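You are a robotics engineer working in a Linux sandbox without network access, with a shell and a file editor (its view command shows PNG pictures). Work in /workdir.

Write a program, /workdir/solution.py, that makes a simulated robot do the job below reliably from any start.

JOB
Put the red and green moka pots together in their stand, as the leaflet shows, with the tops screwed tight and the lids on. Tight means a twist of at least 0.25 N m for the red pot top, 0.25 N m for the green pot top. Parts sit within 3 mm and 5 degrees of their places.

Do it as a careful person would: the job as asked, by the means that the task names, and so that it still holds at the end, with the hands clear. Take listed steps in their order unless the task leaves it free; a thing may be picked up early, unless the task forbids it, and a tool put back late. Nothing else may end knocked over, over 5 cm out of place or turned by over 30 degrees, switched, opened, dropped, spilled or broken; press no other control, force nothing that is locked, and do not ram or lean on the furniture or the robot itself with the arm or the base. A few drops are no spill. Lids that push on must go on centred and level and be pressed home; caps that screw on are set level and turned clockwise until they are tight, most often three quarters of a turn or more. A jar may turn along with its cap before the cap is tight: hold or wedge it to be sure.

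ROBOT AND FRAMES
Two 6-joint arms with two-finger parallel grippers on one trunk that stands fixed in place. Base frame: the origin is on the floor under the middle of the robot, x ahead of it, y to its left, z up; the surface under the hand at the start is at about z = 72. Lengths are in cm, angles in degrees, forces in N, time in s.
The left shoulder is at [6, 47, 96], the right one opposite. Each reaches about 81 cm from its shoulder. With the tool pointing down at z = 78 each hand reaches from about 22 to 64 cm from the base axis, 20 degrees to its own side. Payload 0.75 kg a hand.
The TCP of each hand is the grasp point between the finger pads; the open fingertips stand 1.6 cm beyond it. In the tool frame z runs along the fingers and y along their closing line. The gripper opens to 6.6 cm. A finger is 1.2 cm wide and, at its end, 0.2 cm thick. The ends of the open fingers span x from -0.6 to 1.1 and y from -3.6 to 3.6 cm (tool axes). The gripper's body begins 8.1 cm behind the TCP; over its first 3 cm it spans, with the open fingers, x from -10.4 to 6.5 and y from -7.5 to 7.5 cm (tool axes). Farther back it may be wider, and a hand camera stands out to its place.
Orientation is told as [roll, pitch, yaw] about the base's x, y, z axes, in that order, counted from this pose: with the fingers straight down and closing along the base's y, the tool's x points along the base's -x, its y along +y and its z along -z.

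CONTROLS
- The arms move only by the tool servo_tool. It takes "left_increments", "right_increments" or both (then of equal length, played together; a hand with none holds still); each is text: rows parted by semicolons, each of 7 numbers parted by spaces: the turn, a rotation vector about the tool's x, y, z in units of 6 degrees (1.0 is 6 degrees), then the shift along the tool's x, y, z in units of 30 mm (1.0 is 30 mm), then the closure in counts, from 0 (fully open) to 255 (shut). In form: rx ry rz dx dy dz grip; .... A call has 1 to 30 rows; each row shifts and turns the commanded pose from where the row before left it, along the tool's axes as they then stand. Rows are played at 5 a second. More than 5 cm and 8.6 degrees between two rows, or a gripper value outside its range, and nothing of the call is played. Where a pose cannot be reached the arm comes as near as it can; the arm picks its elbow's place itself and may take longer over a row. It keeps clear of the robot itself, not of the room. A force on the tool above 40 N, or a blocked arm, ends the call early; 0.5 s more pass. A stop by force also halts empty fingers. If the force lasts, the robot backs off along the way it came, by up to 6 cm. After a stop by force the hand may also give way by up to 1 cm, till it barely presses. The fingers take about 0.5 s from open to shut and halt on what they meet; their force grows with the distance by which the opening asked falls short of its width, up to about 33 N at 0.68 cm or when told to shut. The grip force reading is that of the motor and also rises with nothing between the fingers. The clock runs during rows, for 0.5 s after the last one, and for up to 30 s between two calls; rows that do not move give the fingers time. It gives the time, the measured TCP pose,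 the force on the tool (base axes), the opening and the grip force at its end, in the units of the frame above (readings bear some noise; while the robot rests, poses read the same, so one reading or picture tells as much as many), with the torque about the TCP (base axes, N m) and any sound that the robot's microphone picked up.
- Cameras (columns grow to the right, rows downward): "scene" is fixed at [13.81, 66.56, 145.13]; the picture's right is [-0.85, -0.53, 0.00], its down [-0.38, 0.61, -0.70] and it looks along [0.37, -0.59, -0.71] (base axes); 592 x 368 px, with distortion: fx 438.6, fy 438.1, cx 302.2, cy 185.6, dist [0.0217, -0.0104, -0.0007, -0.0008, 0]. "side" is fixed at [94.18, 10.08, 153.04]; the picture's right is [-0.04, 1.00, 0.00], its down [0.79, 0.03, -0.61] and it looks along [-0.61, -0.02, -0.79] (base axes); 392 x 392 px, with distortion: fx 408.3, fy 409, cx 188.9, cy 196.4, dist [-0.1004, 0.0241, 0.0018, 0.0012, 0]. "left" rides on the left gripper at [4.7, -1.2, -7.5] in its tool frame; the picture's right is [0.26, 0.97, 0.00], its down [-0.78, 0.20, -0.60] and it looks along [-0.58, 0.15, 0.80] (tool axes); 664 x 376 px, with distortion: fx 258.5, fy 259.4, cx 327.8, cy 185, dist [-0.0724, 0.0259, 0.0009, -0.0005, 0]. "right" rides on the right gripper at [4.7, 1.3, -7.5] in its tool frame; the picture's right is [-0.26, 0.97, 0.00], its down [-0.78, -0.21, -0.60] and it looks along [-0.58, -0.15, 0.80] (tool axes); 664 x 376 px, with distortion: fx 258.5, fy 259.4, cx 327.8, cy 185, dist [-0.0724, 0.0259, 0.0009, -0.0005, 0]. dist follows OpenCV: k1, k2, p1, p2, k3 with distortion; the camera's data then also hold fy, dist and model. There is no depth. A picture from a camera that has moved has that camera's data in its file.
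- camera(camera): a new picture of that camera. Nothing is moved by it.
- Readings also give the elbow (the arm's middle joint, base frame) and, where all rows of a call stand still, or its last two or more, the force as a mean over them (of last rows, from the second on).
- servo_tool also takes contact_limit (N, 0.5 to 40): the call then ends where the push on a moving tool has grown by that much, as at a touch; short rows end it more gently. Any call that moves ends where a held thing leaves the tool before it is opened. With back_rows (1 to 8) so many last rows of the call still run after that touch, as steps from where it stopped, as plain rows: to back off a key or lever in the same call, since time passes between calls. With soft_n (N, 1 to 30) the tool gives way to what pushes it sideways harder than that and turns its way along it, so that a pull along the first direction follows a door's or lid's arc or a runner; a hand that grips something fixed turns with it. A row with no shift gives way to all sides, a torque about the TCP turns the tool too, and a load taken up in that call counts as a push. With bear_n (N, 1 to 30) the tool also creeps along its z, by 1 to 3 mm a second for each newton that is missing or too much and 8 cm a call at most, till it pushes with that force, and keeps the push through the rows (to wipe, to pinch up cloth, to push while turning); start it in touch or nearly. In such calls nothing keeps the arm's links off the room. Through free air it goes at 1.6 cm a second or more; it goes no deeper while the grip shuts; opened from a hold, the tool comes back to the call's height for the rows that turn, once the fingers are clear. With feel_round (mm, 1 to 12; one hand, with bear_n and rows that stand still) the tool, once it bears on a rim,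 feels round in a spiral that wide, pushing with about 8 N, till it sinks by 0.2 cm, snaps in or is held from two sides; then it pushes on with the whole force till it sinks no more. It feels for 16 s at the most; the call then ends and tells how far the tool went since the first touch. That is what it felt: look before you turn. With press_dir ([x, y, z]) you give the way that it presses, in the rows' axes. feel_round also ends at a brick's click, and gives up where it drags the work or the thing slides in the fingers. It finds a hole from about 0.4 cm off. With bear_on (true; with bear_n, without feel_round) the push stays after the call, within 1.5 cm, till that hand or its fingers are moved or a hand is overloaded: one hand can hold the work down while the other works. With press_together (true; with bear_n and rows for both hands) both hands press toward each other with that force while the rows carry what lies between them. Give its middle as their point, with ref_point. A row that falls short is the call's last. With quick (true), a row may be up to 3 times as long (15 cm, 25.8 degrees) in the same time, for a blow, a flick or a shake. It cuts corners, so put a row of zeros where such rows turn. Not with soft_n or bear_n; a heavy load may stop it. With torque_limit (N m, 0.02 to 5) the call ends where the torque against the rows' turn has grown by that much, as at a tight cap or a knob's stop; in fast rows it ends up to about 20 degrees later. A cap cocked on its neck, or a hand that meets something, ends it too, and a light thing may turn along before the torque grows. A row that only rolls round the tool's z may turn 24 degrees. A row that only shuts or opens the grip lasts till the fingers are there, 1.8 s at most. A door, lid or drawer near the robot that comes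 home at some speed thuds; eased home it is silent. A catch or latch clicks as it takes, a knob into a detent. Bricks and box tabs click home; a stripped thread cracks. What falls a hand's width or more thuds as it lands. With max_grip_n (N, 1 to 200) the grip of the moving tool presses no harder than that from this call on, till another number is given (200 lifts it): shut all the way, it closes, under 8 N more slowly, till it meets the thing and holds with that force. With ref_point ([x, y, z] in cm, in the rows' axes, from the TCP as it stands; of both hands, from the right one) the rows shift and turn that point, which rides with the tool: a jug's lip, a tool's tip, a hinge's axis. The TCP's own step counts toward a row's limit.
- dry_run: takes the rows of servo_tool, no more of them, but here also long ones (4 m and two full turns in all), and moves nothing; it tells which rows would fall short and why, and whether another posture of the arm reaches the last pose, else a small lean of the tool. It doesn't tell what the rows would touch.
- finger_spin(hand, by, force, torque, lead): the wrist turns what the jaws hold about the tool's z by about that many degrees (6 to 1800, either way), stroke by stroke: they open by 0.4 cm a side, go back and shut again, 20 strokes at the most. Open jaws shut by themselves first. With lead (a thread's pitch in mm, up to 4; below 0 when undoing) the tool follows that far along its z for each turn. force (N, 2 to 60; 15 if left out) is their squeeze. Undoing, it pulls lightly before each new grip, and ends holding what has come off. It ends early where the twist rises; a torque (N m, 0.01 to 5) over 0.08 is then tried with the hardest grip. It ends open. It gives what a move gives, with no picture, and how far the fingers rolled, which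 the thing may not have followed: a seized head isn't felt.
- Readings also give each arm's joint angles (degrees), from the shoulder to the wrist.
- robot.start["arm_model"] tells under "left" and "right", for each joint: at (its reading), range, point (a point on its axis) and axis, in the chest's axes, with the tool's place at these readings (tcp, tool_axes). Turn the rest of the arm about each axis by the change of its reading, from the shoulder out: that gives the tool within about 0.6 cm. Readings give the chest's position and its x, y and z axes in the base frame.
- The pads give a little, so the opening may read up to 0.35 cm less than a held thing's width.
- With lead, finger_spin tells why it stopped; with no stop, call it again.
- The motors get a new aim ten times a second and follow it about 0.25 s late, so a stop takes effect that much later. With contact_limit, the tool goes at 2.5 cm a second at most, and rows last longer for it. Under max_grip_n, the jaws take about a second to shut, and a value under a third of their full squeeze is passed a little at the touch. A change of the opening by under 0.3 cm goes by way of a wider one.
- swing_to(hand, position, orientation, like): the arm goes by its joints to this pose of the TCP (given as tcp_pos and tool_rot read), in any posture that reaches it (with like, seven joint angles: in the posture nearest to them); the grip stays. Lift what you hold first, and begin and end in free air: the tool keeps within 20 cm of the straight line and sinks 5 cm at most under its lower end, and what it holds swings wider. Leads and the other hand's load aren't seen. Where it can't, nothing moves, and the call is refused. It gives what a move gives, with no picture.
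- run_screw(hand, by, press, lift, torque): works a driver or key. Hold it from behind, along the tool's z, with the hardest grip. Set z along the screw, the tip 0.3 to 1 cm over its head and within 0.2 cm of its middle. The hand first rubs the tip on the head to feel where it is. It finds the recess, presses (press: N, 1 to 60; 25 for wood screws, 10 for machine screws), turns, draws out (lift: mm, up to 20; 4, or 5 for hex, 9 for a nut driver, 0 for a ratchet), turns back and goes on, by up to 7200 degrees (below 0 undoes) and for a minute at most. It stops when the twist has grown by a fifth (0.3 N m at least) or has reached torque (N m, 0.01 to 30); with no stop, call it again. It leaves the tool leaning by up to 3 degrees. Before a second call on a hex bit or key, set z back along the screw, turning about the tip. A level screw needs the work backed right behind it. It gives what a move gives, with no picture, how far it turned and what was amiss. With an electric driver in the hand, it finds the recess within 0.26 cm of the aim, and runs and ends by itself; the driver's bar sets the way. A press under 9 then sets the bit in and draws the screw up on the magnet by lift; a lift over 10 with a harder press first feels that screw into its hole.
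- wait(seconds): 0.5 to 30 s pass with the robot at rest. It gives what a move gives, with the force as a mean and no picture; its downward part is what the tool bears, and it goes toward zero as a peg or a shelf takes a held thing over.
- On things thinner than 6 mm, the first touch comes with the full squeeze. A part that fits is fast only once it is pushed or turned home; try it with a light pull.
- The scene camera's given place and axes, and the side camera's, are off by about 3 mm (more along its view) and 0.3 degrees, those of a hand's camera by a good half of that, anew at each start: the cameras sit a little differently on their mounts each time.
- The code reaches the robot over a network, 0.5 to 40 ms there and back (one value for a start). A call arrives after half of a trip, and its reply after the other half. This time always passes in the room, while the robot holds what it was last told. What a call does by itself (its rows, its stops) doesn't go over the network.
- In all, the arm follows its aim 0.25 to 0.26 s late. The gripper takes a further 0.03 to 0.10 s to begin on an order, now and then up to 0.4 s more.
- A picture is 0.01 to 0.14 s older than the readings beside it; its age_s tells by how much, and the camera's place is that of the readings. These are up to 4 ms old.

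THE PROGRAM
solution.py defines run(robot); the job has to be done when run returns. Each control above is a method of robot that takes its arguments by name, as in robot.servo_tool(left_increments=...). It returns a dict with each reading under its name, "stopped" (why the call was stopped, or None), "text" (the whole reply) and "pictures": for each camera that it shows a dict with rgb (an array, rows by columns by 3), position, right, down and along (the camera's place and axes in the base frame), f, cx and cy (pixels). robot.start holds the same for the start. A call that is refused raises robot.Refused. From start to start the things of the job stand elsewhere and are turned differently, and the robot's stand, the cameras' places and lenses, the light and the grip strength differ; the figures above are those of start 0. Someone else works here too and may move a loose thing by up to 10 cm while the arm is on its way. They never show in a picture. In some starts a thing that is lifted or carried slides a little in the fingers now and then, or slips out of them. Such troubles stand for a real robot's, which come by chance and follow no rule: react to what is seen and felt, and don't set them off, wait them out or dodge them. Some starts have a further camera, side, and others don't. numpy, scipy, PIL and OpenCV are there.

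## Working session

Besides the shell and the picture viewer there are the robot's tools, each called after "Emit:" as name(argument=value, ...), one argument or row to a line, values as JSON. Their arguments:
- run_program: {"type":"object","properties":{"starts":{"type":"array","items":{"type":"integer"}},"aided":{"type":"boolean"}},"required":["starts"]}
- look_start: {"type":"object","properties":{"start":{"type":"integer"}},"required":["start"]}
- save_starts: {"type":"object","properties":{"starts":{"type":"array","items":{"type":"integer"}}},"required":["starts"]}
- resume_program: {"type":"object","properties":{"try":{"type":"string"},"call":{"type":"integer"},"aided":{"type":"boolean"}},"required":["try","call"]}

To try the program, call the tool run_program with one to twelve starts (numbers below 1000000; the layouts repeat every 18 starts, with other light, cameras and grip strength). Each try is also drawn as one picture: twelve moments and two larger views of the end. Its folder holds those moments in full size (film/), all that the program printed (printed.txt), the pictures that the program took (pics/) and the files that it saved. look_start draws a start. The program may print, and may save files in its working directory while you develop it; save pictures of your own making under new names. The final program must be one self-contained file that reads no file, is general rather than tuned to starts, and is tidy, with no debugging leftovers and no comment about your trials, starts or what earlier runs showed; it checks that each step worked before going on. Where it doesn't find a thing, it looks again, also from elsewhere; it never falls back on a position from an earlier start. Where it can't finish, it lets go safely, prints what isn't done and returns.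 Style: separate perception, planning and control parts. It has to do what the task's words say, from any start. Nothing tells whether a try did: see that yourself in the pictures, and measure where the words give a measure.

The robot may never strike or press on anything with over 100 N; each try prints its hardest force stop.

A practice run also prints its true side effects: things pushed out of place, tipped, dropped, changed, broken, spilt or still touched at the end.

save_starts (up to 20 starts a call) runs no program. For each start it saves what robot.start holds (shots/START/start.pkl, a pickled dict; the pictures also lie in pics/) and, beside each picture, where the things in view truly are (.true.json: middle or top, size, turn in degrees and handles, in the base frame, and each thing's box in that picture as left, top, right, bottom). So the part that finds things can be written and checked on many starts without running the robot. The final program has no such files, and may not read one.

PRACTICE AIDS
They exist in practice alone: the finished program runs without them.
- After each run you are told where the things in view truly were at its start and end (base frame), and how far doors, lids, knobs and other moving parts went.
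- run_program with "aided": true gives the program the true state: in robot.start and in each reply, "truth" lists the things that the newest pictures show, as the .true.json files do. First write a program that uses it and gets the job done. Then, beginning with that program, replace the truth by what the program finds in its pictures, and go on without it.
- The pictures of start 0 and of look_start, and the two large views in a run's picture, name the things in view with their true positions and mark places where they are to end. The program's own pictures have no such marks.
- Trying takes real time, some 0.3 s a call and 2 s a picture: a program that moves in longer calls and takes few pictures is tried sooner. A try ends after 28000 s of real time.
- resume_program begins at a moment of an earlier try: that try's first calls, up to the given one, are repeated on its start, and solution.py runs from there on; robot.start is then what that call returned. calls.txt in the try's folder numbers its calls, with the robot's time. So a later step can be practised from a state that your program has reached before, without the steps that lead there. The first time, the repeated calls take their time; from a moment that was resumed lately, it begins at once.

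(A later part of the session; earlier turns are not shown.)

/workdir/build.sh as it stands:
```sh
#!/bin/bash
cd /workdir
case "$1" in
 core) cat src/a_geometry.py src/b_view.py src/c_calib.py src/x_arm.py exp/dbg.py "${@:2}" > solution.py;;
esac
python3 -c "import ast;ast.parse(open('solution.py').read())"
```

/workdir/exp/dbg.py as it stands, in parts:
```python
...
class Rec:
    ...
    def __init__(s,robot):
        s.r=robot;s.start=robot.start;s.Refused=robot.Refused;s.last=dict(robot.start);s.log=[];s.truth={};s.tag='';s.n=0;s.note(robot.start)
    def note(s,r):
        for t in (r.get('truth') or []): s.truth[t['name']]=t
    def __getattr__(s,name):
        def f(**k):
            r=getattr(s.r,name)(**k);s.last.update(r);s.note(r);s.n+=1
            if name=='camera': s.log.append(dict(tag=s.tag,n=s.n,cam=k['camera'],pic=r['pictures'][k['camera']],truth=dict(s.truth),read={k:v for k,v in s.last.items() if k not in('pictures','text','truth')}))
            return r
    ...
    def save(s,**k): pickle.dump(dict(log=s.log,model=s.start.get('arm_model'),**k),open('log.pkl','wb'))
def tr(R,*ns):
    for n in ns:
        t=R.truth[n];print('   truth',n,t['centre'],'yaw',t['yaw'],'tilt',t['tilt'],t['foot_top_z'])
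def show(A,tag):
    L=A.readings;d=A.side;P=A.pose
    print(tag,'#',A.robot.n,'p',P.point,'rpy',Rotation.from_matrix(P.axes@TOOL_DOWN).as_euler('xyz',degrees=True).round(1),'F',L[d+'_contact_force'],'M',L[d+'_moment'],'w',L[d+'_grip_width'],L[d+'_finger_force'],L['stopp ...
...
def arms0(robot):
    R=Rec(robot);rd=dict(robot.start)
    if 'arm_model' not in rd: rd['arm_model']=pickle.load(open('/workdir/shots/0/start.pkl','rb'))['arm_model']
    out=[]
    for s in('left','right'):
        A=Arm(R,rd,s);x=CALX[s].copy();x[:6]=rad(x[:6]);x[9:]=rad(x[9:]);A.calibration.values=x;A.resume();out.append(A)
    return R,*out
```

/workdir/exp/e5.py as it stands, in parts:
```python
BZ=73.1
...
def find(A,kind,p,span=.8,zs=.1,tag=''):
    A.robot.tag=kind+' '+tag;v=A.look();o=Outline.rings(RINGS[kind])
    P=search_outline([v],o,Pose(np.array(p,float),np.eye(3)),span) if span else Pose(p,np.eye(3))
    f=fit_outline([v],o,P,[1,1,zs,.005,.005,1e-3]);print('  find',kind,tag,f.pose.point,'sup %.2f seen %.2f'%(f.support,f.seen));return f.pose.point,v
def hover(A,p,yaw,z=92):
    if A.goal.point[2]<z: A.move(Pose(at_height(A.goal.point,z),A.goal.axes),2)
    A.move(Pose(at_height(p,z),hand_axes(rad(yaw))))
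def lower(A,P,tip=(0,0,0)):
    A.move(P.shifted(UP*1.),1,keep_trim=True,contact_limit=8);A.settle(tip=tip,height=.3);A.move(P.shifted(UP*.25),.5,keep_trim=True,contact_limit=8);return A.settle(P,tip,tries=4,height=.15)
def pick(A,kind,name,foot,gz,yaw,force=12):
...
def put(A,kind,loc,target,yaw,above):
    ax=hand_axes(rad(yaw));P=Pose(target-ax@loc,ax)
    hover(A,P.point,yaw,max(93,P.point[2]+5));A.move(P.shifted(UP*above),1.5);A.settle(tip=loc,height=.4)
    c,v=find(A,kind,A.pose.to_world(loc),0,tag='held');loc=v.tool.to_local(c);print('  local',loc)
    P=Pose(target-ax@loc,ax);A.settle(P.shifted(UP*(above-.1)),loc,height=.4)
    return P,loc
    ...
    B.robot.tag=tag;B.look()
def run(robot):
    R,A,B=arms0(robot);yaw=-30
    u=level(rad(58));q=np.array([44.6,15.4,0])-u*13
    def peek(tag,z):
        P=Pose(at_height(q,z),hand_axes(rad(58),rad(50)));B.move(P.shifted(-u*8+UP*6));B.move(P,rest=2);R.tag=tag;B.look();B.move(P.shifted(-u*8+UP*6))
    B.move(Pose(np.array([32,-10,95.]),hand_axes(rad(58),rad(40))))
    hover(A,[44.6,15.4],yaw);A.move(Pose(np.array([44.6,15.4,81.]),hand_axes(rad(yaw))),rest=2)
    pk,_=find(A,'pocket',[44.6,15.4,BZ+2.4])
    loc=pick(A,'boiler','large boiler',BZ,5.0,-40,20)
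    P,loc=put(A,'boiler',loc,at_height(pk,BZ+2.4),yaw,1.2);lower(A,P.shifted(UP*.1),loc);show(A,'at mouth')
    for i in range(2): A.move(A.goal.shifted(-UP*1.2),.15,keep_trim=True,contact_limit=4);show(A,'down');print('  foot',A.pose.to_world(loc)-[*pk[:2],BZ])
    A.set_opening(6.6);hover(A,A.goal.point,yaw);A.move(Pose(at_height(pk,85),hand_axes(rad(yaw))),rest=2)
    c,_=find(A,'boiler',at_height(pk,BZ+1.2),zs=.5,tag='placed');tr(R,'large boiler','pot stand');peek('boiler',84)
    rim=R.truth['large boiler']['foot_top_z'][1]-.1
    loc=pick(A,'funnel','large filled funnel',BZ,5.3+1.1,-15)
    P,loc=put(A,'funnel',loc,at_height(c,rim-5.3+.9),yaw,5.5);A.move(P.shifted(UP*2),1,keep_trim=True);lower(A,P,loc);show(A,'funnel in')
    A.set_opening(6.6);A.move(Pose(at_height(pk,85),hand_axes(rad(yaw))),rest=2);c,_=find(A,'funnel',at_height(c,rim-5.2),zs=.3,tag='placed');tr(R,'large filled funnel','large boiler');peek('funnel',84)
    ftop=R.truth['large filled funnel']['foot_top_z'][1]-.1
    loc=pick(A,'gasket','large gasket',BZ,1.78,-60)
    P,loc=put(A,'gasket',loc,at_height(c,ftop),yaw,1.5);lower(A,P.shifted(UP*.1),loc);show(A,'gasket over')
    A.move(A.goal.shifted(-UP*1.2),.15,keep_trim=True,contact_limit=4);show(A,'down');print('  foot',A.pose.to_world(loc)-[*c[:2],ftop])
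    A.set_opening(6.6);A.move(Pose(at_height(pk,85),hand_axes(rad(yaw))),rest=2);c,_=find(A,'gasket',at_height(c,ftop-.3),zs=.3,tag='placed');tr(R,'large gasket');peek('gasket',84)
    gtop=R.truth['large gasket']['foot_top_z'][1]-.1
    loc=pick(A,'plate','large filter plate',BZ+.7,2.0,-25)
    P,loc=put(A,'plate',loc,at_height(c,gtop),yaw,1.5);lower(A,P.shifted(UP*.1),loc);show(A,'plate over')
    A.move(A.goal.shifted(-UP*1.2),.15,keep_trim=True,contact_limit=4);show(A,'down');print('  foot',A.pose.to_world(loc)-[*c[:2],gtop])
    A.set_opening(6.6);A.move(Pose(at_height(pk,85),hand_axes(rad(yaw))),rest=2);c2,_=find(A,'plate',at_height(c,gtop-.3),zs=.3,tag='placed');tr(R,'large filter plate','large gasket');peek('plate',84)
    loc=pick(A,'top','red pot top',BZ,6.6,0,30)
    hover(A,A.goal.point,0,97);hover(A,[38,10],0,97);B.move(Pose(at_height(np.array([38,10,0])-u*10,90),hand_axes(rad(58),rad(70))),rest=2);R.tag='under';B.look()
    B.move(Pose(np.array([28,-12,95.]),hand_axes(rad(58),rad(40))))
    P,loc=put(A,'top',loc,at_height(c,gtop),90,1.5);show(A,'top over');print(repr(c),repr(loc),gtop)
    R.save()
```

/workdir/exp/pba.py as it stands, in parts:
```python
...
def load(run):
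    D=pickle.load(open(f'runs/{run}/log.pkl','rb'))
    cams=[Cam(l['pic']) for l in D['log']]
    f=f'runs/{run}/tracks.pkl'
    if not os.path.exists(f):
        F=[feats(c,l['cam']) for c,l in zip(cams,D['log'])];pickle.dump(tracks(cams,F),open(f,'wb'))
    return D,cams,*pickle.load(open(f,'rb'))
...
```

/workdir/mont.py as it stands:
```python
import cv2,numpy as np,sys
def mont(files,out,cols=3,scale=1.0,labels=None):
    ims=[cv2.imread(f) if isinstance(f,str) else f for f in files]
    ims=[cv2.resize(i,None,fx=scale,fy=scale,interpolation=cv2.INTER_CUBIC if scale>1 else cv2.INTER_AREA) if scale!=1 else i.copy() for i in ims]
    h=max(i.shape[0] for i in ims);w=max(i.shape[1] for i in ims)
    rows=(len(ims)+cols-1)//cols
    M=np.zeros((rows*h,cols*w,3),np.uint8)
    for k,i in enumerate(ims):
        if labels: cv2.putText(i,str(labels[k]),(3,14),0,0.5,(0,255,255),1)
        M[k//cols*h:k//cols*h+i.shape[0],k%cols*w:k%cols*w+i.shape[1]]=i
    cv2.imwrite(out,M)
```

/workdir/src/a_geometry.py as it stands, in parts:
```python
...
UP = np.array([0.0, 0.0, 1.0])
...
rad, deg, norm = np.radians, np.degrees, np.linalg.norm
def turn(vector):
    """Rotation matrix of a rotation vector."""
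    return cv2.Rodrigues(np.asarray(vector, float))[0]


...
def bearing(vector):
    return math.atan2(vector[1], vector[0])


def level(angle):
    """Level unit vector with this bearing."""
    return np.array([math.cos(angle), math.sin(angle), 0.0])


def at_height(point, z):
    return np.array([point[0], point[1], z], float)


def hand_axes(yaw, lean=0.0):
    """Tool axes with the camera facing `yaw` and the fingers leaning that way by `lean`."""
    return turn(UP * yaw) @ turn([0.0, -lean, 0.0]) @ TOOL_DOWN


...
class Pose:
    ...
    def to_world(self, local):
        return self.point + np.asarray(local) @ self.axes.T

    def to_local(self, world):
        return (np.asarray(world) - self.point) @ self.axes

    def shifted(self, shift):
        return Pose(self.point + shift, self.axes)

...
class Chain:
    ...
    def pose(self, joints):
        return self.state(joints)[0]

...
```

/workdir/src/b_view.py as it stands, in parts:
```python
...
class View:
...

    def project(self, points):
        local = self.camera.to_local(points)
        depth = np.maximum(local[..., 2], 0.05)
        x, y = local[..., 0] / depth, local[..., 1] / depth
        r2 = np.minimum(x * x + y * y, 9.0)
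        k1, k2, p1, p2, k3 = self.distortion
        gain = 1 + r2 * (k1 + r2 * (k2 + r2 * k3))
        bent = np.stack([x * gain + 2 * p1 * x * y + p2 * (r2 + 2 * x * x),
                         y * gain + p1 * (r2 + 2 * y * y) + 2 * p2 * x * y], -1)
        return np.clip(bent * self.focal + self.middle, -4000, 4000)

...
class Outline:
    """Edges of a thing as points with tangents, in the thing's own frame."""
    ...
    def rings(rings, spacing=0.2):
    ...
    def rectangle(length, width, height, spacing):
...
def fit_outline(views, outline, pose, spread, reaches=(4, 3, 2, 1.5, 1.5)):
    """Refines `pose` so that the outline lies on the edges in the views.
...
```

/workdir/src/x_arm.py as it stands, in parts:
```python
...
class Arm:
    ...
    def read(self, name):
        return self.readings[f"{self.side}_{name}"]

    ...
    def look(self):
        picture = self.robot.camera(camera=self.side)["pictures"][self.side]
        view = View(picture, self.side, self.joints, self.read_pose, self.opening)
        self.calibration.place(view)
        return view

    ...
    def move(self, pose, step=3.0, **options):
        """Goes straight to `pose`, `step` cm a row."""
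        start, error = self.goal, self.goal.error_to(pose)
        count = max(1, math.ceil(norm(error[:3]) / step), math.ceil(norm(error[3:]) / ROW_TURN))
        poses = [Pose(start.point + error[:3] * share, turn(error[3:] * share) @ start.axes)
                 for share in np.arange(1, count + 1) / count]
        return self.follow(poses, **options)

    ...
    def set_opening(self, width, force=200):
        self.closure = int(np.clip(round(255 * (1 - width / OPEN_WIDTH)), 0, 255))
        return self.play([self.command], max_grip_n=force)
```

```bash
cd /workdir; python3 - <<'E'
s=open('exp/e5.py').read()
i=s.index('def run(robot)')
open('exp/h5.py','w').write(s[:i])
E
cat > exp/e6.py <<'E'
def pocket(A,yaw,z=84):
    R=A.robot
    for k in range(3):
        t=R.truth['pot stand'];c=np.array(t['centre'])+[-.25,.3,0]-6*level(rad(t['yaw']))
        hover(A,c+[-4,2,0],yaw);A.move(Pose(at_height(c+[-4,2,0],z),hand_axes(rad(yaw))),rest=1)
        R.tag='check';A.look()
        if R.truth['pot stand']['centre']==t['centre']: break
    return find(A,'pocket',at_height(c,BZ+2.4))[0]
def run(robot):
    R,A,B=arms0(robot);yaw=-30
    u=level(rad(58))
    def peek(tag,z):
        q=pk-u*12
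        P=Pose(at_height(q,z),hand_axes(rad(58),rad(50)));B.move(P.shifted(-u*8+UP*6));B.move(P,rest=2);R.tag='peek '+tag;B.look();B.move(P.shifted(-u*8+UP*6))
    B.move(Pose(np.array([32,-10,95.]),hand_axes(rad(58),rad(40))))
    pk=pocket(A,yaw)
    loc=pick(A,'boiler','large boiler',BZ,5.0,-40,20)
    pk=pocket(A,yaw,87)
    P,loc=put(A,'boiler',loc,at_height(pk,BZ+2.4),yaw,1.2);lower(A,P.shifted(UP*.1),loc);show(A,'at mouth')
    for i in range(2): A.move(A.goal.shifted(-UP*1.8),.15,keep_trim=True,contact_limit=4);show(A,'down');print('  foot',A.pose.to_world(loc)-[*pk[:2],BZ])
    A.set_opening(6.6);hover(A,A.goal.point,yaw);A.move(Pose(at_height(pk,85),hand_axes(rad(yaw))),rest=2)
    c,_=find(A,'boiler',at_height(pk,BZ+1.0),zs=.5,tag='placed');tr(R,'large boiler','pot stand');peek('boiler',84)
    rim=R.truth['large boiler']['foot_top_z'][1]-.1
    loc=pick(A,'funnel','large filled funnel',BZ,5.3+1.1,-15)
    P,loc=put(A,'funnel',loc,at_height(c,rim-5.3+.9),yaw,5.5);A.move(P.shifted(UP*2),1,keep_trim=True);lower(A,P,loc);show(A,'funnel in')
    A.set_opening(6.6);A.move(Pose(at_height(pk,85),hand_axes(rad(yaw))),rest=2);c,_=find(A,'funnel',at_height(c,rim-5.2),zs=.3,tag='placed');tr(R,'large filled funnel','large boiler');peek('funnel',84)
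    ftop=R.truth['large filled funnel']['foot_top_z'][1]-.1
    loc=pick(A,'gasket','large gasket',BZ,1.78,-60)
    P,loc=put(A,'gasket',loc,at_height(c,ftop),yaw,1.5);lower(A,P.shifted(UP*.1),loc);show(A,'gasket over')
    A.move(A.goal.shifted(-UP*1.2),.15,keep_trim=True,contact_limit=4);show(A,'down');print('  foot',A.pose.to_world(loc)-[*c[:2],ftop])
    A.set_opening(6.6);A.move(Pose(at_height(pk,85),hand_axes(rad(yaw))),rest=2);c,_=find(A,'gasket',at_height(c,ftop-.3),zs=.3,tag='placed');tr(R,'large gasket');peek('gasket',84)
    gtop=R.truth['large gasket']['foot_top_z'][1]-.1
    loc=pick(A,'plate','large filter plate',BZ+.7,2.0,-25)
    P,loc=put(A,'plate',loc,at_height(c,gtop),yaw,1.5);lower(A,P.shifted(UP*.1),loc);show(A,'plate over')
    A.move(A.goal.shifted(-UP*1.2),.15,keep_trim=True,contact_limit=4);show(A,'down');print('  foot',A.pose.to_world(loc)-[*c[:2],gtop])
    A.set_opening(6.6);A.move(Pose(at_height(pk,85),hand_axes(rad(yaw))),rest=2);c2,_=find(A,'plate',at_height(c,gtop-.3),zs=.3,tag='placed');tr(R,'large filter plate','large gasket');peek('plate',84)
    loc=pick(A,'top','red pot top',BZ,6.6,0,30)
    hover(A,A.goal.point,0,97);hover(A,[38,10],0,97);B.move(Pose(at_height(np.array([38,10,0])-u*10,90),hand_axes(rad(58),rad(70))),rest=2);R.tag='peek under';B.look()
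    B.move(Pose(np.array([28,-12,95.]),hand_axes(rad(58),rad(40))))
    P,loc=put(A,'top',loc,at_height(c,gtop),90,1.5);show(A,'top over');print(repr(c),repr(loc),gtop)
    R.save()
E
./build.sh core exp/h5.py exp/e6.py
```

```text
(no output)
```

Emit:
run_program(
  starts=[0],
  aided=true,
)

```text
start 0: the program ran to its end; ended at 275 s after 314 calls; force stops 2, the hardest at 47 N; side effects: pot large top is still touched; picture: runs/008_start0/film.png
truly, at the start (base frame, cm): pot stand middle [44.9, 9.1, 74.4], turned -90.0 degrees; large boiler middle [33.3, 22.7, 76.3], turned -90.0 degrees; large filled funnel middle [57.7, 32.9, 75.9], turned -165.0 degrees; large gasket middle [33.4, 4.5, 73.6], turned -90.0 degrees; large filter plate middle [55.8, 23.1, 74.5], turned -90.0 degrees; red pot lid middle [31.0, 32.5, 74.7], turned -89.0 degrees; small boiler middle [36.0, -4.4, 75.9], turned -176.0 degrees; small filled funnel middle [55.4, -13.8, 75.5], turned 5.0 degrees; small gasket middle [33.3, 13.5, 73.6], turned -90.0 degrees; small filter plate middle [55.9, -4.9, 74.5], turned -90.0 degrees; green pot lid middle [35.3, -14.2, 74.7], turned 121.0 degrees; red pot top middle [45.8, 30.1, 76.9], turned -180.0 degrees; green pot top middle [46.1, -11.9, 76.4], turned -180.0 degrees; moka parts board middle [44.4, 9.1, 73.4], turned -90.0 degrees; walnut divider middle [37.7, -32.5, 73.0], turned -90.0 degrees; walnut divider middle [55.0, -32.5, 73.0], turned -90.0 degrees
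truly, at the end (base frame, cm): pot stand middle [49.4, 11.8, 74.4], turned -101.0 degrees; large boiler middle [50.4, 17.6, 77.8], turned -107.0 degrees; large filled funnel middle [50.3, 17.6, 78.4], turned 163.0 degrees; large gasket middle [44.0, 15.4, 75.0], turned -70.0 degrees; large filter plate middle [56.1, 23.6, 74.5], turned -83.0 degrees; red pot lid middle [31.0, 32.5, 74.7], turned -89.0 degrees; small boiler middle [36.0, -4.4, 75.9], turned -176.0 degrees; small filled funnel middle [55.4, -13.8, 75.5], turned 5.0 degrees; small gasket middle [33.3, 13.5, 73.6], turned -90.0 degrees; small filter plate middle [55.9, -4.9, 74.5], turned -90.0 degrees; green pot lid middle [35.3, -14.2, 74.7], turned 120.0 degrees; red pot top middle [43.5, 17.1, 82.4], turned -90.0 degrees; green pot top middle [46.1, -11.9, 76.4], turned -180.0 degrees; moka parts board middle [44.4, 9.1, 73.4], turned -90.0 degrees; red napkin middle [51.1, 44.3, 73.6]; yellow bar cloth middle [35.3, 45.5, 74.1]
.98 72.64] sup 0.34 seen 0.85
  local [0.01 0.03 2.04]
gasket over # 208 p [43.77 15.78 84.13] rpy [ -0.   -0.  -29.9] F [-3.4, 3.2, 1.9] M [0.01, 0.05, 0.02] w 5.2 11.0  ['stops so far: 1, the hardest at 47 N']
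down # 209 p [43.87 15.74 83.36] rpy [  0.1  -0.  -30. ] F [3.3, -2.8, -0.3] M [-0.17, -0.13, 0.03] w 5.2 10.8 stopped in row 9 (left hand): the force on the tool changed by as much as was asked; the commanded pose now lies on the row's line, as far along as the tool got ['stops so far: 1, the hardest at 47 N', "stopped in row 9 (left hand): the force on the tool changed by as much as was asked; the commanded pose now lies on the row's line, as far along as the tool got"]
  foot [ 0.04 -0.   -0.78]
  find gasket placed [43.16 15.77 81.76] sup 0.16 seen 1.00
   truth large gasket [43.9, 15.6, 74.9] yaw -68.0 tilt 32 [72.6, 77.2]
  find plate pre [55.81 23.95 73.67] sup 0.71 seen 1.00
  find plate near [55.85 23.94 73.64] sup 0.89 seen 1.00
False
grip plate # 248 p [56.24 23.73 77.05] rpy [ -0.   -1.4 -26.5] F [-1.2, 0.7, 0.0] M [0.0, -0.1, 0.0] w 0.03 25.7  ['stops so far: 2, the hardest at 47 N']
  find plate gripped [55.83 23.93 73.65] sup 0.86 seen 0.63
  local [ 0.54 -0.01  3.38]
  find plate held [43.18 15.75 78.68] sup 0.23 seen 0.63
  local [ 0.49 -0.06  3.38]
plate over # 262 p [43.49 15.67 80.45] rpy [  0.2   0.1 -30.4] F [-5.1, 3.6, 2.2] M [-0.09, -0.22, -0.02] w 0.03 26.4  ['stops so far: 2, the hardest at 47 N']
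down # 263 p [43.57 15.63 79.5 ] rpy [  0.    0.2 -30.2] F [0.5, -1.3, 3.2] M [0.19, 0.11, -0.05] w 0.03 26.1  ['stops so far: 2, the hardest at 47 N']
  foot [-0.05  0.07 -0.98]
  find plate placed [43.42 15.67 76.58] sup 0.63 seen 1.00
   truth large filter plate [56.1, 23.6, 74.5] yaw -83.0 tilt 0 [73.9, 75.1]
   truth large gasket [44.0, 15.4, 75.0] yaw -70.0 tilt 33 [72.6, 77.3]
  find top pre [43.91 30.39 73.14] sup 0.88 seen 1.00
  find top near [43.91 30.4  73.13] sup 0.85 seen 0.96
True
grip top # 297 p [43.93 30.41 79.72] rpy [-0.1  0.  -0.1] F [-0.9, 0.9, 7.4] M [0.15, -0.17, 0.03] w 6.11 33.0  ['stops so far: 2, the hardest at 47 N']
  find top gripped [43.92 30.48 73.13] sup 0.74 seen 0.69
  local [0.   0.08 6.58]
  find top held [43.2  15.77 78.63] sup 0.73 seen 0.69
  local [0.01 0.01 6.56]
top over # 314 p [43.22 15.8  85.18] rpy [ 0.1  0.1 89.8] F [-9.8, 7.1, -1.3] M [-0.08, -0.08, 0.03] w 6.11 32.7  ['stops so far: 2, the hardest at 47 N']
array([43.16, 15.77, 81.76]) array([0.01, 0.01, 6.56]) 77.10000000000001
```

```bash
cd /workdir; head -30 runs/008_start0/printed.txt | cut -c1-200
```

```text
  find pocket  [44.57 15.42 75.55] sup 0.95 seen 1.00
  find boiler pre [32.99 22.98 73.24] sup 0.70 seen 1.00
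  find boiler near [32.99 23.   73.24] sup 0.75 seen 1.00
True
grip boiler # 29 p [33.   22.98 78.06] rpy [ -0.1  -0.1 -40.1] F [-2.1, 1.3, 6.3] M [-0.14, -0.19, -0.02] w 5.89 19.9  
  find boiler gripped [33.03 23.02 73.19] sup 0.69 seen 0.83
  local [0.01 0.06 4.88]
  find pocket  [45.47 15.09 75.5 ] sup 0.35 seen 1.00
  find boiler held [45.5  15.12 76.66] sup 0.72 seen 0.83
  local [0.01 0.03 4.83]
at mouth # 54 p [45.45 15.07 80.4 ] rpy [  0.1   0.  -30.1] F [5.7, -4.2, 4.5] M [0.24, 0.14, 0.01] w 5.9 19.4  
down # 55 p [45.45 15.06 80.4 ] rpy [  0.   -0.1 -30.1] F [1.0, -1.6, 1.3] M [0.08, 0.02, 0.0] w 5.9 19.0 stopped in row 3 (left hand): the force on the tool changed by as much as was asked; the comma
  foot [-0.   -0.01  2.47]
down # 56 p [45.56 15.01 80.4 ] rpy [ -0.1  -0.4 -30.2] F [0.8, 0.5, 0.1] M [-0.16, -0.24, 0.0] w 5.89 18.9 stopped in row 5 (left hand): the force on the tool changed by as much as was asked; the com
  foot [ 0.12 -0.08  2.47]
  find boiler placed [44.62 15.56 74.36] sup 0.29 seen 1.00
   truth large boiler [45.0, 15.0, 78.4] yaw -82.0 tilt 15 [74.4, 82.5]
   truth pot stand [44.9, 9.1, 74.4] yaw -90.0 tilt 0 [73.2, 75.6]
  find funnel pre [57.34 33.29 73.2 ] sup 0.92 seen 1.00
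  find funnel near [57.35 33.27 73.18] sup 0.90 seen 1.00
True
grip funnel # 88 p [57.24 33.38 79.35] rpy [  0.1   0.3 -14.9] F [-5.1, 1.4, 1.8] M [0.14, -0.17, -0.02] w 4.69 9.3  
  find funnel gripped [57.42 33.35 73.14] sup 0.72 seen 0.80
  local [-0.2   0.01  6.21]
  find funnel held [44.59 15.66 83.49] sup 0.68 seen 0.79
  local [-0.12  0.03  6.16]
funnel in # 129 p [44.35 15.57 84.06] rpy [ -0.   -0.1 -30.1] F [-1.2, 0.2, 2.0] M [0.06, 0.0, 0.01] w 4.69 10.2  
  find funnel placed [43.84 15.78 77.22] sup 0.31 seen 1.00
   truth large filled funnel [44.8, 15.1, 78.9] yaw -172.0 tilt 13 [75.6, 82.2]
   truth large boiler [44.9, 15.0, 78.3] yaw -84.0 tilt 13 [74.5, 82.2]
```

View /workdir/runs/008_start0/film.png

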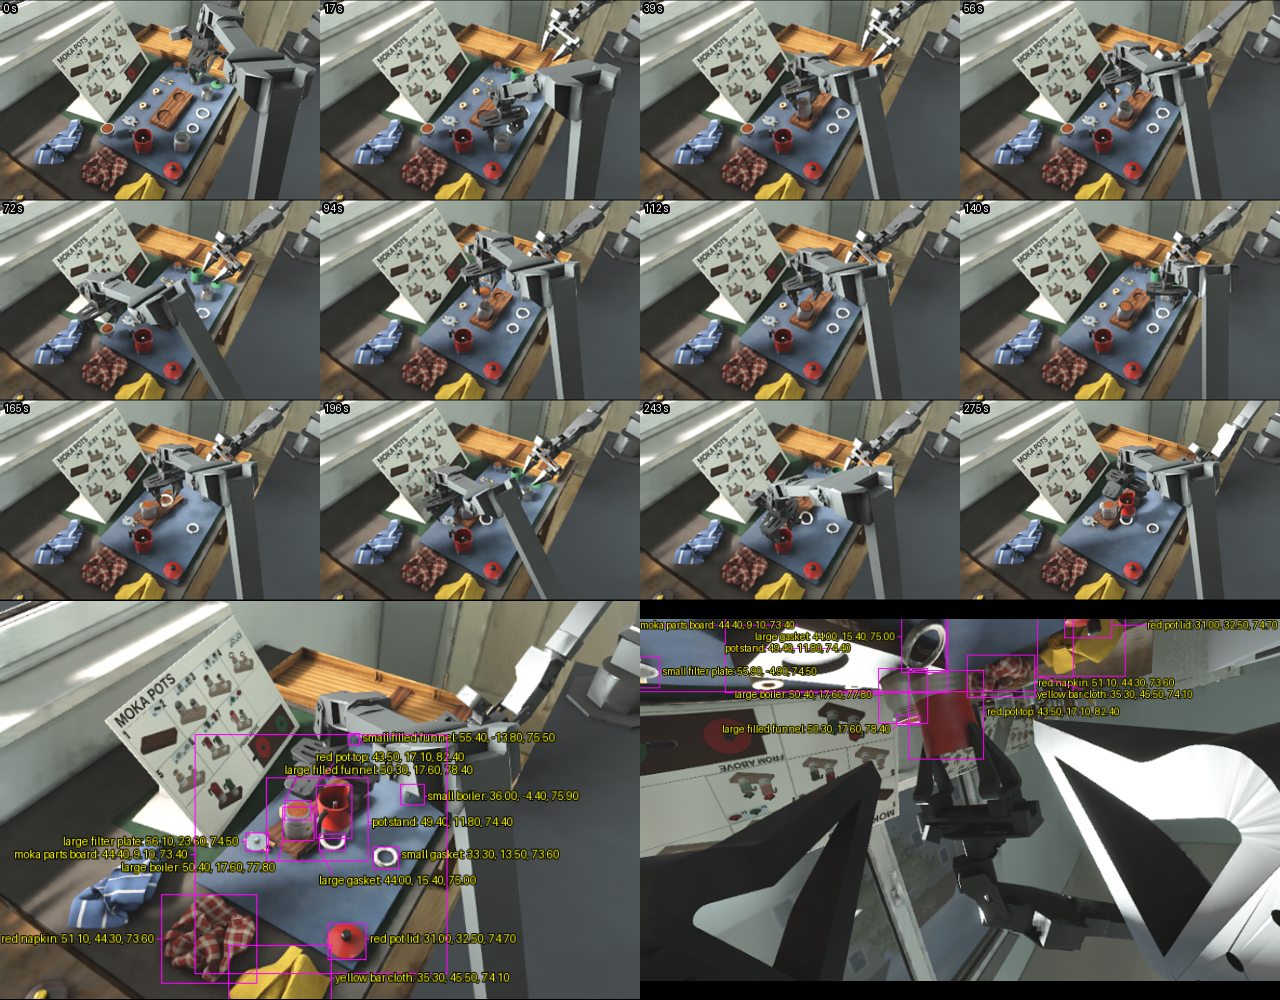

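```bash
cd /workdir; sed -n 30,42p runs/008_start0/printed.txt | cut -c1-200; cat > exp/logm.py <<'E'
import sys,pickle,cv2,numpy as np
sys.path.insert(0,'/workdir')
from mont import mont
L=pickle.load(open(sys.argv[1]+'/log.pkl','rb'))['log']
if len(sys.argv)==2:
    print([(i,l['tag']) for i,l in enumerate(L)])
else:
    ids=[int(x) for x in sys.argv[2].split(',')]
    mont([L[i]['pic']['rgb'][:,:,::-1].copy() for i in ids],'/workdir/v/m.png',int(sys.argv[3]) if len(sys.argv)>3 else 2,float(sys.argv[4]) if len(sys.argv)>4 else 1,[f"{i} {L[i]['tag']}" for i in ids])
E
python3 exp/logm.py runs/008_start0;python3 exp/logm.py runs/008_start0 1,7,8,10,15,16
```

```text
   truth large boiler [44.9, 15.0, 78.3] yaw -84.0 tilt 13 [74.5, 82.2]
  find gasket pre [33.17  4.79 73.11] sup 0.88 seen 1.00
  find gasket near [33.17  4.82 73.12] sup 0.85 seen 1.00
False
grip gasket # 180 p [33.17  4.78 75.09] rpy [  0.4  -2.6 -59.8] F [-2.9, 6.8, 17.7] M [-1.78, -1.13, 0.08] w 5.2 9.8  
  find gasket gripped [33.21  4.83 73.08] sup 0.81 seen 0.85
  local [0.12 0.04 2.01]
  find gasket held [42.63 14.98 72.64] sup 0.34 seen 0.85
  local [0.01 0.03 2.04]
gasket over # 208 p [43.77 15.78 84.13] rpy [ -0.   -0.  -29.9] F [-3.4, 3.2, 1.9] M [0.01, 0.05, 0.02] w 5.2 11.0  ['stops so far: 1, the hardest at 47 N']
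down # 209 p [43.87 15.74 83.36] rpy [  0.1  -0.  -30. ] F [3.3, -2.8, -0.3] M [-0.17, -0.13, 0.03] w 5.2 10.8 stopped in row 9 (left hand): the force on the tool changed by as much as was asked; the 
  foot [ 0.04 -0.   -0.78]
  find gasket placed [43.16 15.77 81.76] sup 0.16 seen 1.00
[(0, 'check'), (1, 'pocket '), (2, 'check'), (3, 'boiler pre'), (4, 'boiler near'), (5, 'boiler gripped'), (6, 'check'), (7, 'pocket '), (8, 'boiler held'), (9, 'boiler placed'), (10, 'peek boiler'), (11, 'check'), (12, 'funnel pre'), (13, 'funnel near'), (14, 'funnel gripped'), (15, 'funnel held'), (16, 'funnel placed'), (17, 'peek funnel'), (18, 'check'), (19, 'gasket pre'), (20, 'gasket near'), (21, 'gasket gripped'), (22, 'gasket held'), (23, 'gasket placed'), (24, 'peek gasket'), (25, 'check'), (26, 'plate pre'), (27, 'plate near'), (28, 'plate gripped'), (29, 'plate held'), (30, 'plate placed'), (31, 'peek plate'), (32, 'check'), (33, 'top pre'), (34, 'top near'), (35, 'top gripped'), (36, 'peek under'), (37, 'top held')]
```

View /workdir/v/m.png

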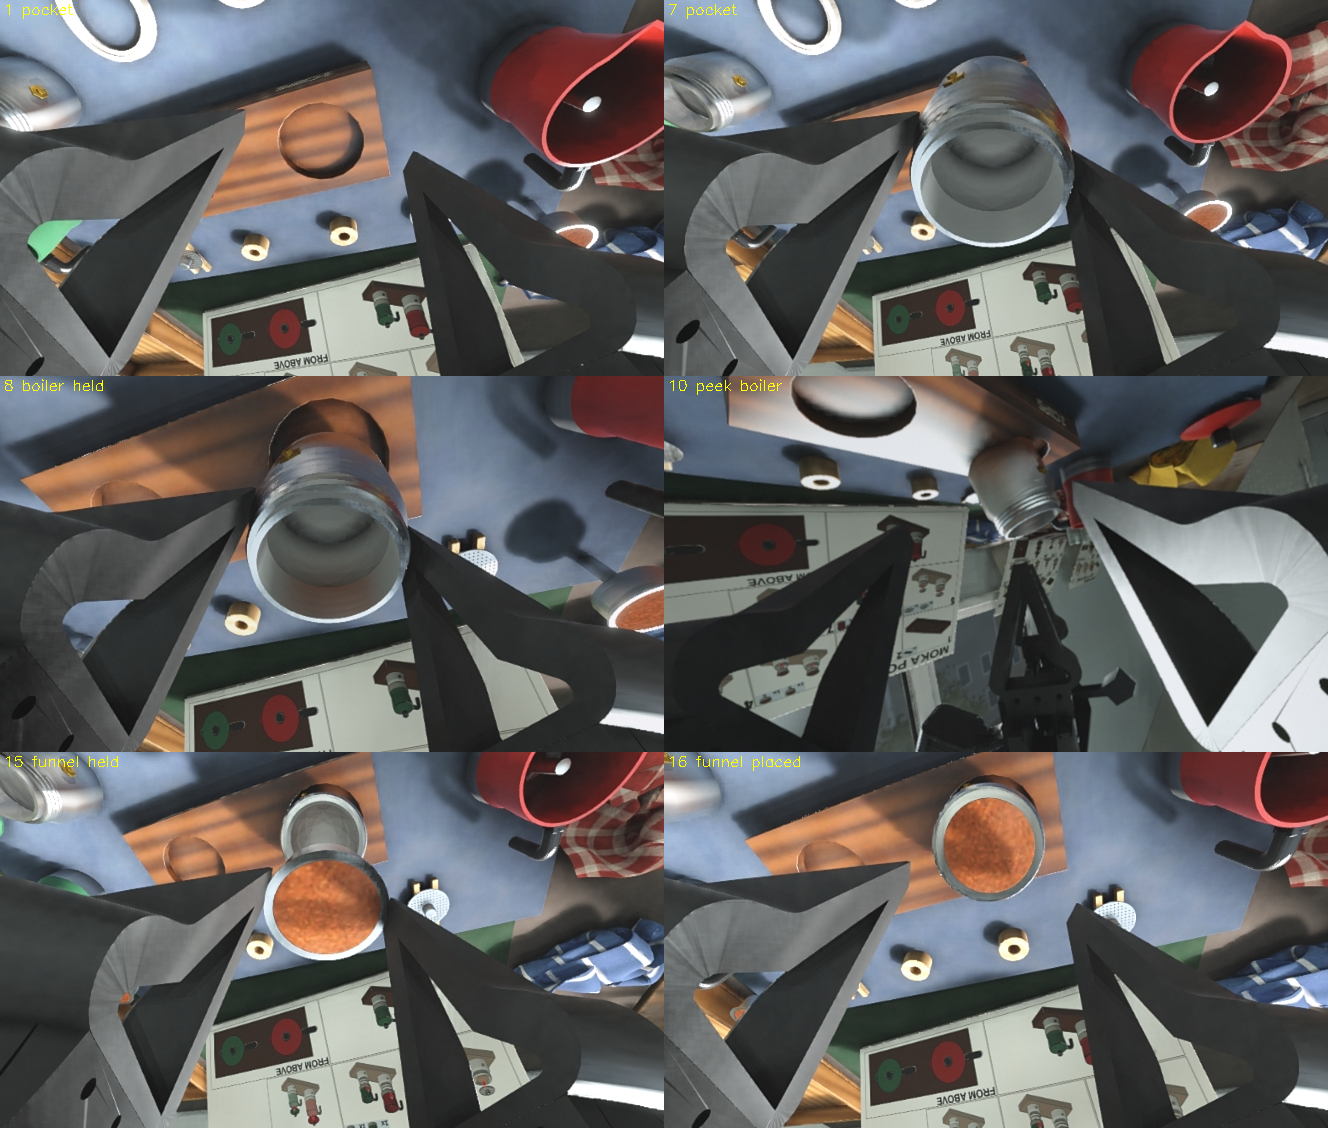

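```bash
cd /workdir; sed -n 160,210p runs/008_start0/calls.txt | cut -c1-260
```

```text
160 135.8 s servo_tool
161 136.6 s servo_tool
162 137.3 s servo_tool
163 138.1 s servo_tool
164 138.8 s servo_tool
165 139.5 s servo_tool
166 140.2 s servo_tool
167 141.0 s servo_tool
168 141.7 s servo_tool
169 142.4 s servo_tool
170 143.2 s servo_tool
171 143.9 s servo_tool
172 144.6 s servo_tool
173 145.4 s servo_tool
174 146.1 s servo_tool
175 146.8 s servo_tool
176 147.6 s servo_tool
177 148.3 s servo_tool
178 149.0 s servo_tool
179 149.8 s servo_tool
180 151.5 s servo_tool
181 151.5 s camera
182 152.3 s servo_tool
183 154.1 s servo_tool
184 155.2 s servo_tool
185 155.2 s camera
186 156.0 s servo_tool
187 156.8 s servo_tool
188 157.5 s servo_tool
189 158.2 s servo_tool
190 159.0 s servo_tool
191 159.7 s servo_tool
192 160.4 s servo_tool
193 161.2 s servo_tool
194 161.9 s servo_tool
195 162.6 s servo_tool
196 163.3 s servo_tool
197 164.1 s servo_tool
198 164.8 s servo_tool
199 165.6 s servo_tool
200 166.3 s servo_tool
201 167.0 s servo_tool
202 167.8 s servo_tool
203 168.5 s servo_tool
204 169.4 s servo_tool
205 170.2 s servo_tool
206 170.9 s servo_tool
207 171.6 s servo_tool
208 172.4 s servo_tool
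209 174.8 s servo_tool
210 175.7 s servo_tool
```

```bash
cd /workdir; python3 - <<'E'
s=open('src/b_view.py').read()
s=s.replace('''    def project(self, points):
        local = self.camera.to_local(points)''','''    def hide(self, points):
        """Leaves the convex thing with these corner points out of the picture's free part."""
        hull = cv2.convexHull(self.project(points).round().astype(np.int32))
        cv2.fillConvexPoly(self.free, hull, 0)
        cv2.polylines(self.free, [hull], True, 0, 5)

    def project(self, points):
        local = self.camera.to_local(points)''')
open('src/b_view.py','w').write(s)
s=open('exp/dbg.py').read()
s=s.replace("s.n=0;s.note(robot.start)","s.n=0;s.note(robot.start);s.f=open('trace.txt','w')")
s=s.replace("            if name=='camera':","""            if name!='camera':
                d='left' if ('left_increments' in k or k.get('hand')=='left') else 'right'
                s.f.write(f"{s.n} {name} {d} rows {k.get(d+'_increments','').count(';')+1} { {a:b for a,b in k.items() if not a.endswith('increments')} } p {r.get(d+'_tcp_pos')} rot {r.get(d+'_tool_rot')} F {r.get(d+'_contact_force')} M {r.get(d+'_moment')} w {r.get(d+'_grip_width')} {r.get(d+'_finger_force')} {[l for l in r['text'].split(chr(10)) if not l.startswith(('left','right','chest','time','stops so'))]}\\n");s.f.flush()
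            if name=='camera':""")
open('exp/dbg.py','w').write(s)
E
cat > exp/e6.py <<'E'
STAND=Outline.rectangle(21,8.4,2.4,.3)+Outline.rings([(3.07,2.4)]).shifted([-6,0,0])+Outline.rings([(2.67,2.4)]).shifted([6,0,0])
def stand(A,hide=None):
    R=A.robot;R.tag='stand';v=A.look();t=R.truth['pot stand']
    if hide is not None: v.hide(hide)
    P=Pose(at_height(np.array(t['centre'])+[-.33,.32,0],BZ),turn(UP*rad(t['yaw'])))
    f=fit_outline([v],STAND,P,[.5,.5,.1,.005,.005,.02]);print('  stand',f.pose.point,deg(bearing(f.pose.axes[:,0])).round(2),'sup %.2f seen %.2f'%(f.support,f.seen),t['centre'],t['yaw'])
    return f.pose.to_world([-6,0,2.4])
def cyl(p,r,h): return p+Outline.rings([(r,0),(r,h)],.6).points
def run(robot):
    R,A,B=arms0(robot);yaw=-30
    B.move(Pose(np.array([30,-40,100.]),hand_axes(rad(20))))
    hover(A,[44.6,15.4],yaw);A.move(Pose(np.array([44.6,15.4,84.]),hand_axes(rad(yaw))),rest=2)
    pk=stand(A)
    loc=pick(A,'boiler','large boiler',BZ,5.0,-40,20)
    for k in range(3):
        P,loc=put(A,'boiler',loc,pk,yaw,1.5);old=pk;pk=stand(A,cyl(A.pose.to_world(loc),3.1,6.2))
        if norm(pk-old)<.5: break
    P=Pose(pk-P.axes@loc,P.axes)
    lower(A,P.shifted(UP*.1),loc);show(A,'at mouth')
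    for i in range(2): A.move(A.goal.shifted(-UP*2.4),.15,keep_trim=True,contact_limit=4);show(A,'down');print('  foot',A.pose.to_world(loc)-[*pk[:2],BZ])
    A.set_opening(6.6);hover(A,A.goal.point,yaw);A.move(Pose(at_height(pk,85),hand_axes(rad(yaw))),rest=2)
    c,_=find(A,'boiler',at_height(pk,BZ+1.0),zs=.5,tag='placed');tr(R,'large boiler','pot stand')
    rim=R.truth['large boiler']['foot_top_z'][1]-.1
    loc=pick(A,'funnel','large filled funnel',BZ,5.3+1.1,-15)
    P,loc=put(A,'funnel',loc,at_height(c,rim-5.3+.9),yaw,5.5);stand(A);A.move(P.shifted(UP*2),1,keep_trim=True);lower(A,P,loc);show(A,'funnel in')
    A.set_opening(6.6);A.move(Pose(at_height(pk,85),hand_axes(rad(yaw))),rest=2);c,_=find(A,'funnel',at_height(c,rim-5.2),zs=.3,tag='placed');tr(R,'large filled funnel','large boiler')
    ftop=R.truth['large filled funnel']['foot_top_z'][1]-.1
    loc=pick(A,'gasket','large gasket',BZ,1.78,-60)
    P,loc=put(A,'gasket',loc,at_height(c,ftop),yaw,1.5);lower(A,P.shifted(UP*.1),loc);show(A,'gasket over')
    A.move(A.goal.shifted(-UP*1.2),.15,keep_trim=True,contact_limit=4);show(A,'down');print('  foot',A.pose.to_world(loc)-[*c[:2],ftop])
    A.set_opening(6.6);A.move(Pose(at_height(pk,85),hand_axes(rad(yaw))),rest=2);c,_=find(A,'gasket',at_height(c,ftop-.3),zs=.3,tag='placed');tr(R,'large gasket')
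    gtop=R.truth['large gasket']['foot_top_z'][1]-.1
    loc=pick(A,'plate','large filter plate',BZ+.7,2.0,-25)
    P,loc=put(A,'plate',loc,at_height(c,gtop),yaw,1.5);lower(A,P.shifted(UP*.1),loc);show(A,'plate over')
    A.move(A.goal.shifted(-UP*1.2),.15,keep_trim=True,contact_limit=4);show(A,'down');print('  foot',A.pose.to_world(loc)-[*c[:2],gtop])
    A.set_opening(6.6);A.move(Pose(at_height(pk,85),hand_axes(rad(yaw))),rest=2);c2,_=find(A,'plate',at_height(c,gtop-.3),zs=.3,tag='placed');tr(R,'large filter plate','large gasket')
    loc=pick(A,'top','red pot top',BZ,6.6,0,30)
    P,loc=put(A,'top',loc,at_height(c,gtop),90,1.5);show(A,'top over');print(repr(c),repr(loc),gtop)
    R.save()
E
./build.sh core exp/h5.py exp/e6.py
```

```text
(no output)
```

Emit:
run_program(
  starts=[0],
  aided=true,
)

```text
start 0: the program ran to its end; ended at 235 s after 270 calls; force stops 0; side effects: pot large top is still touched; pot large top does not stay where it was left; picture: runs/009_start0/film.png
truly, at the start (base frame, cm): pot stand middle [44.9, 9.1, 74.4], turned -90.0 degrees; large boiler middle [33.3, 22.7, 76.3], turned -90.0 degrees; large filled funnel middle [57.7, 32.9, 75.9], turned -165.0 degrees; large gasket middle [33.4, 4.5, 73.6], turned -90.0 degrees; large filter plate middle [55.8, 23.1, 74.5], turned -90.0 degrees; red pot lid middle [31.0, 32.5, 74.7], turned -89.0 degrees; small boiler middle [36.0, -4.4, 75.9], turned -176.0 degrees; small filled funnel middle [55.4, -13.8, 75.5], turned 5.0 degrees; small gasket middle [33.3, 13.5, 73.6], turned -90.0 degrees; small filter plate middle [55.9, -4.9, 74.5], turned -90.0 degrees; green pot lid middle [35.3, -14.2, 74.7], turned 121.0 degrees; red pot top middle [45.8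, 30.1, 76.9], turned -180.0 degrees; green pot top middle [46.1, -11.9, 76.4], turned -180.0 degrees; moka parts board middle [44.4, 9.1, 73.4], turned -90.0 degrees; walnut divider middle [37.7, -32.5, 73.0], turned -90.0 degrees; walnut divider middle [55.0, -32.5, 73.0], turned -90.0 degrees
truly, at the end (base frame, cm): pot stand middle [44.9, 9.1, 74.4], turned -90.0 degrees; large boiler middle [45.0, 15.0, 77.8], turned -77.0 degrees; large filled funnel middle [45.7, 14.8, 79.8], turned -176.0 degrees; large gasket middle [44.5, 15.2, 82.1], turned -61.0 degrees; large filter plate middle [43.7, 15.9, 82.7], turned -88.0 degrees; red pot lid middle [31.0, 32.5, 74.7], turned -89.0 degrees; small boiler middle [36.0, -4.4, 75.9], turned -176.0 degrees; small filled funnel middle [55.4, -13.8, 75.5], turned 5.0 degrees; small gasket middle [33.3, 13.5, 73.6], turned -90.0 degrees; small filter plate middle [55.9, -4.9, 74.5], turned -90.0 degrees; green pot lid middle [35.3, -14.2, 74.7], turned 121.0 degrees; red pot top middle [44.1, 17.4, 89.6], turned -90.0 degrees; green pot top middle [46.1, -11.9, 76.4], turned -180.0 degrees; moka parts board middle [44.4, 9.1, 73.4], turned -90.0 degrees; walnut divider middle [37.7, -32.5, 73.0], turned -90.0 degrees; moka leaflet middle [76.7, 9.1, 85.3], turned -80.0 degrees
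ar [33.15  4.81 73.15] sup 0.85 seen 1.00
False
grip gasket # 155 p [33.17  4.75 74.82] rpy [ -0.   -0.4 -60. ] F [1.5, -2.1, 3.5] M [-0.03, -0.05, -0.03] w 5.24 10.2  
  find gasket gripped [33.15  4.81 73.1 ] sup 0.83 seen 0.84
  local [0.07 0.02 1.73]
  find gasket held [44.61 15.46 84.84] sup 0.76 seen 0.85
  local [0.07 0.05 1.67]
gasket over # 179 p [44.44 15.52 84.98] rpy [  0.1   0.5 -30.2] F [-9.7, 8.0, 0.4] M [-0.1, -0.19, -0.05] w 5.24 9.8  
down # 180 p [44.64 15.37 84.39] rpy [  0.1   0.1 -30.1] F [0.3, 0.7, 0.1] M [-0.19, -0.1, 0.03] w 5.24 9.9 stopped in row 9 (left hand): the force on the tool changed by as much as was asked; the commanded pose now lies on the row's line, as far along as the tool got ["stopped in row 9 (left hand): the force on the tool changed by as much as was asked; the commanded pose now lies on the row's line, as far along as the tool got"]
  foot [-0.    0.03 -0.79]
  find gasket placed [43.83 16.07 83.08] sup 0.31 seen 0.94
   truth large gasket [44.5, 15.2, 82.1] yaw -61.0 tilt 27 [80.1, 84.2]
  find plate pre [55.48 23.54 73.69] sup 0.77 seen 1.00
  find plate near [55.54 23.53 73.65] sup 0.96 seen 1.00
False
grip plate # 215 p [55.67 23.43 75.68] rpy [ -0.   -0.2 -24.9] F [-5.6, 2.4, 1.5] M [0.02, -0.16, 0.0] w 1.1 10.1  
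  find plate gripped [55.54 23.58 73.67] sup 0.78 seen 0.53
  local [0.19 0.08 2.01]
  find plate held [43.82 16.1  85.72] sup 0.68 seen 0.53
  local [0.22 0.07 1.99]
plate over # 226 p [43.96 15.91 86.33] rpy [  0.   -0.  -30.1] F [2.5, -1.9, 4.1] M [0.17, 0.11, 0.0] w 1.1 10.7  
down # 227 p [43.92 15.9  85.21] rpy [  0.   -0.  -30.2] F [3.2, -1.8, 3.7] M [0.18, 0.13, 0.0] w 1.1 10.6  
  foot [-0.06 -0.   -0.88]
  find plate placed [43.94 15.64 83.8 ] sup 0.46 seen 1.00
   truth large filter plate [43.7, 15.9, 82.7] yaw -88.0 tilt 19 [81.3, 84.1]
   truth large gasket [44.5, 15.2, 82.1] yaw -61.0 tilt 27 [80.0, 84.2]
  find top pre [43.9  30.42 73.16] sup 0.88 seen 1.00
  find top near [43.89 30.41 73.13] sup 0.84 seen 0.94
False
grip top # 263 p [43.76 30.4  79.65] rpy [-0.1  0.1 -0. ] F [0.5, -2.4, 5.2] M [-0.02, -0.18, -0.01] w 6.09 33.1  
  find top gripped [43.9  30.46 73.13] sup 0.77 seen 0.68
  local [-0.16  0.07  6.52]
  find top held [43.85 16.05 85.87] sup 0.71 seen 0.68
  local [-0.14  0.02  6.47]
top over # 270 p [43.89 15.89 92.34] rpy [ 0.2 -0.2 89.9] F [2.4, -1.1, 2.0] M [0.01, 0.06, -0.02] w 6.09 33.1  
array([43.83, 16.07, 83.08]) array([-0.14,  0.02,  6.47]) 84.10000000000001
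```

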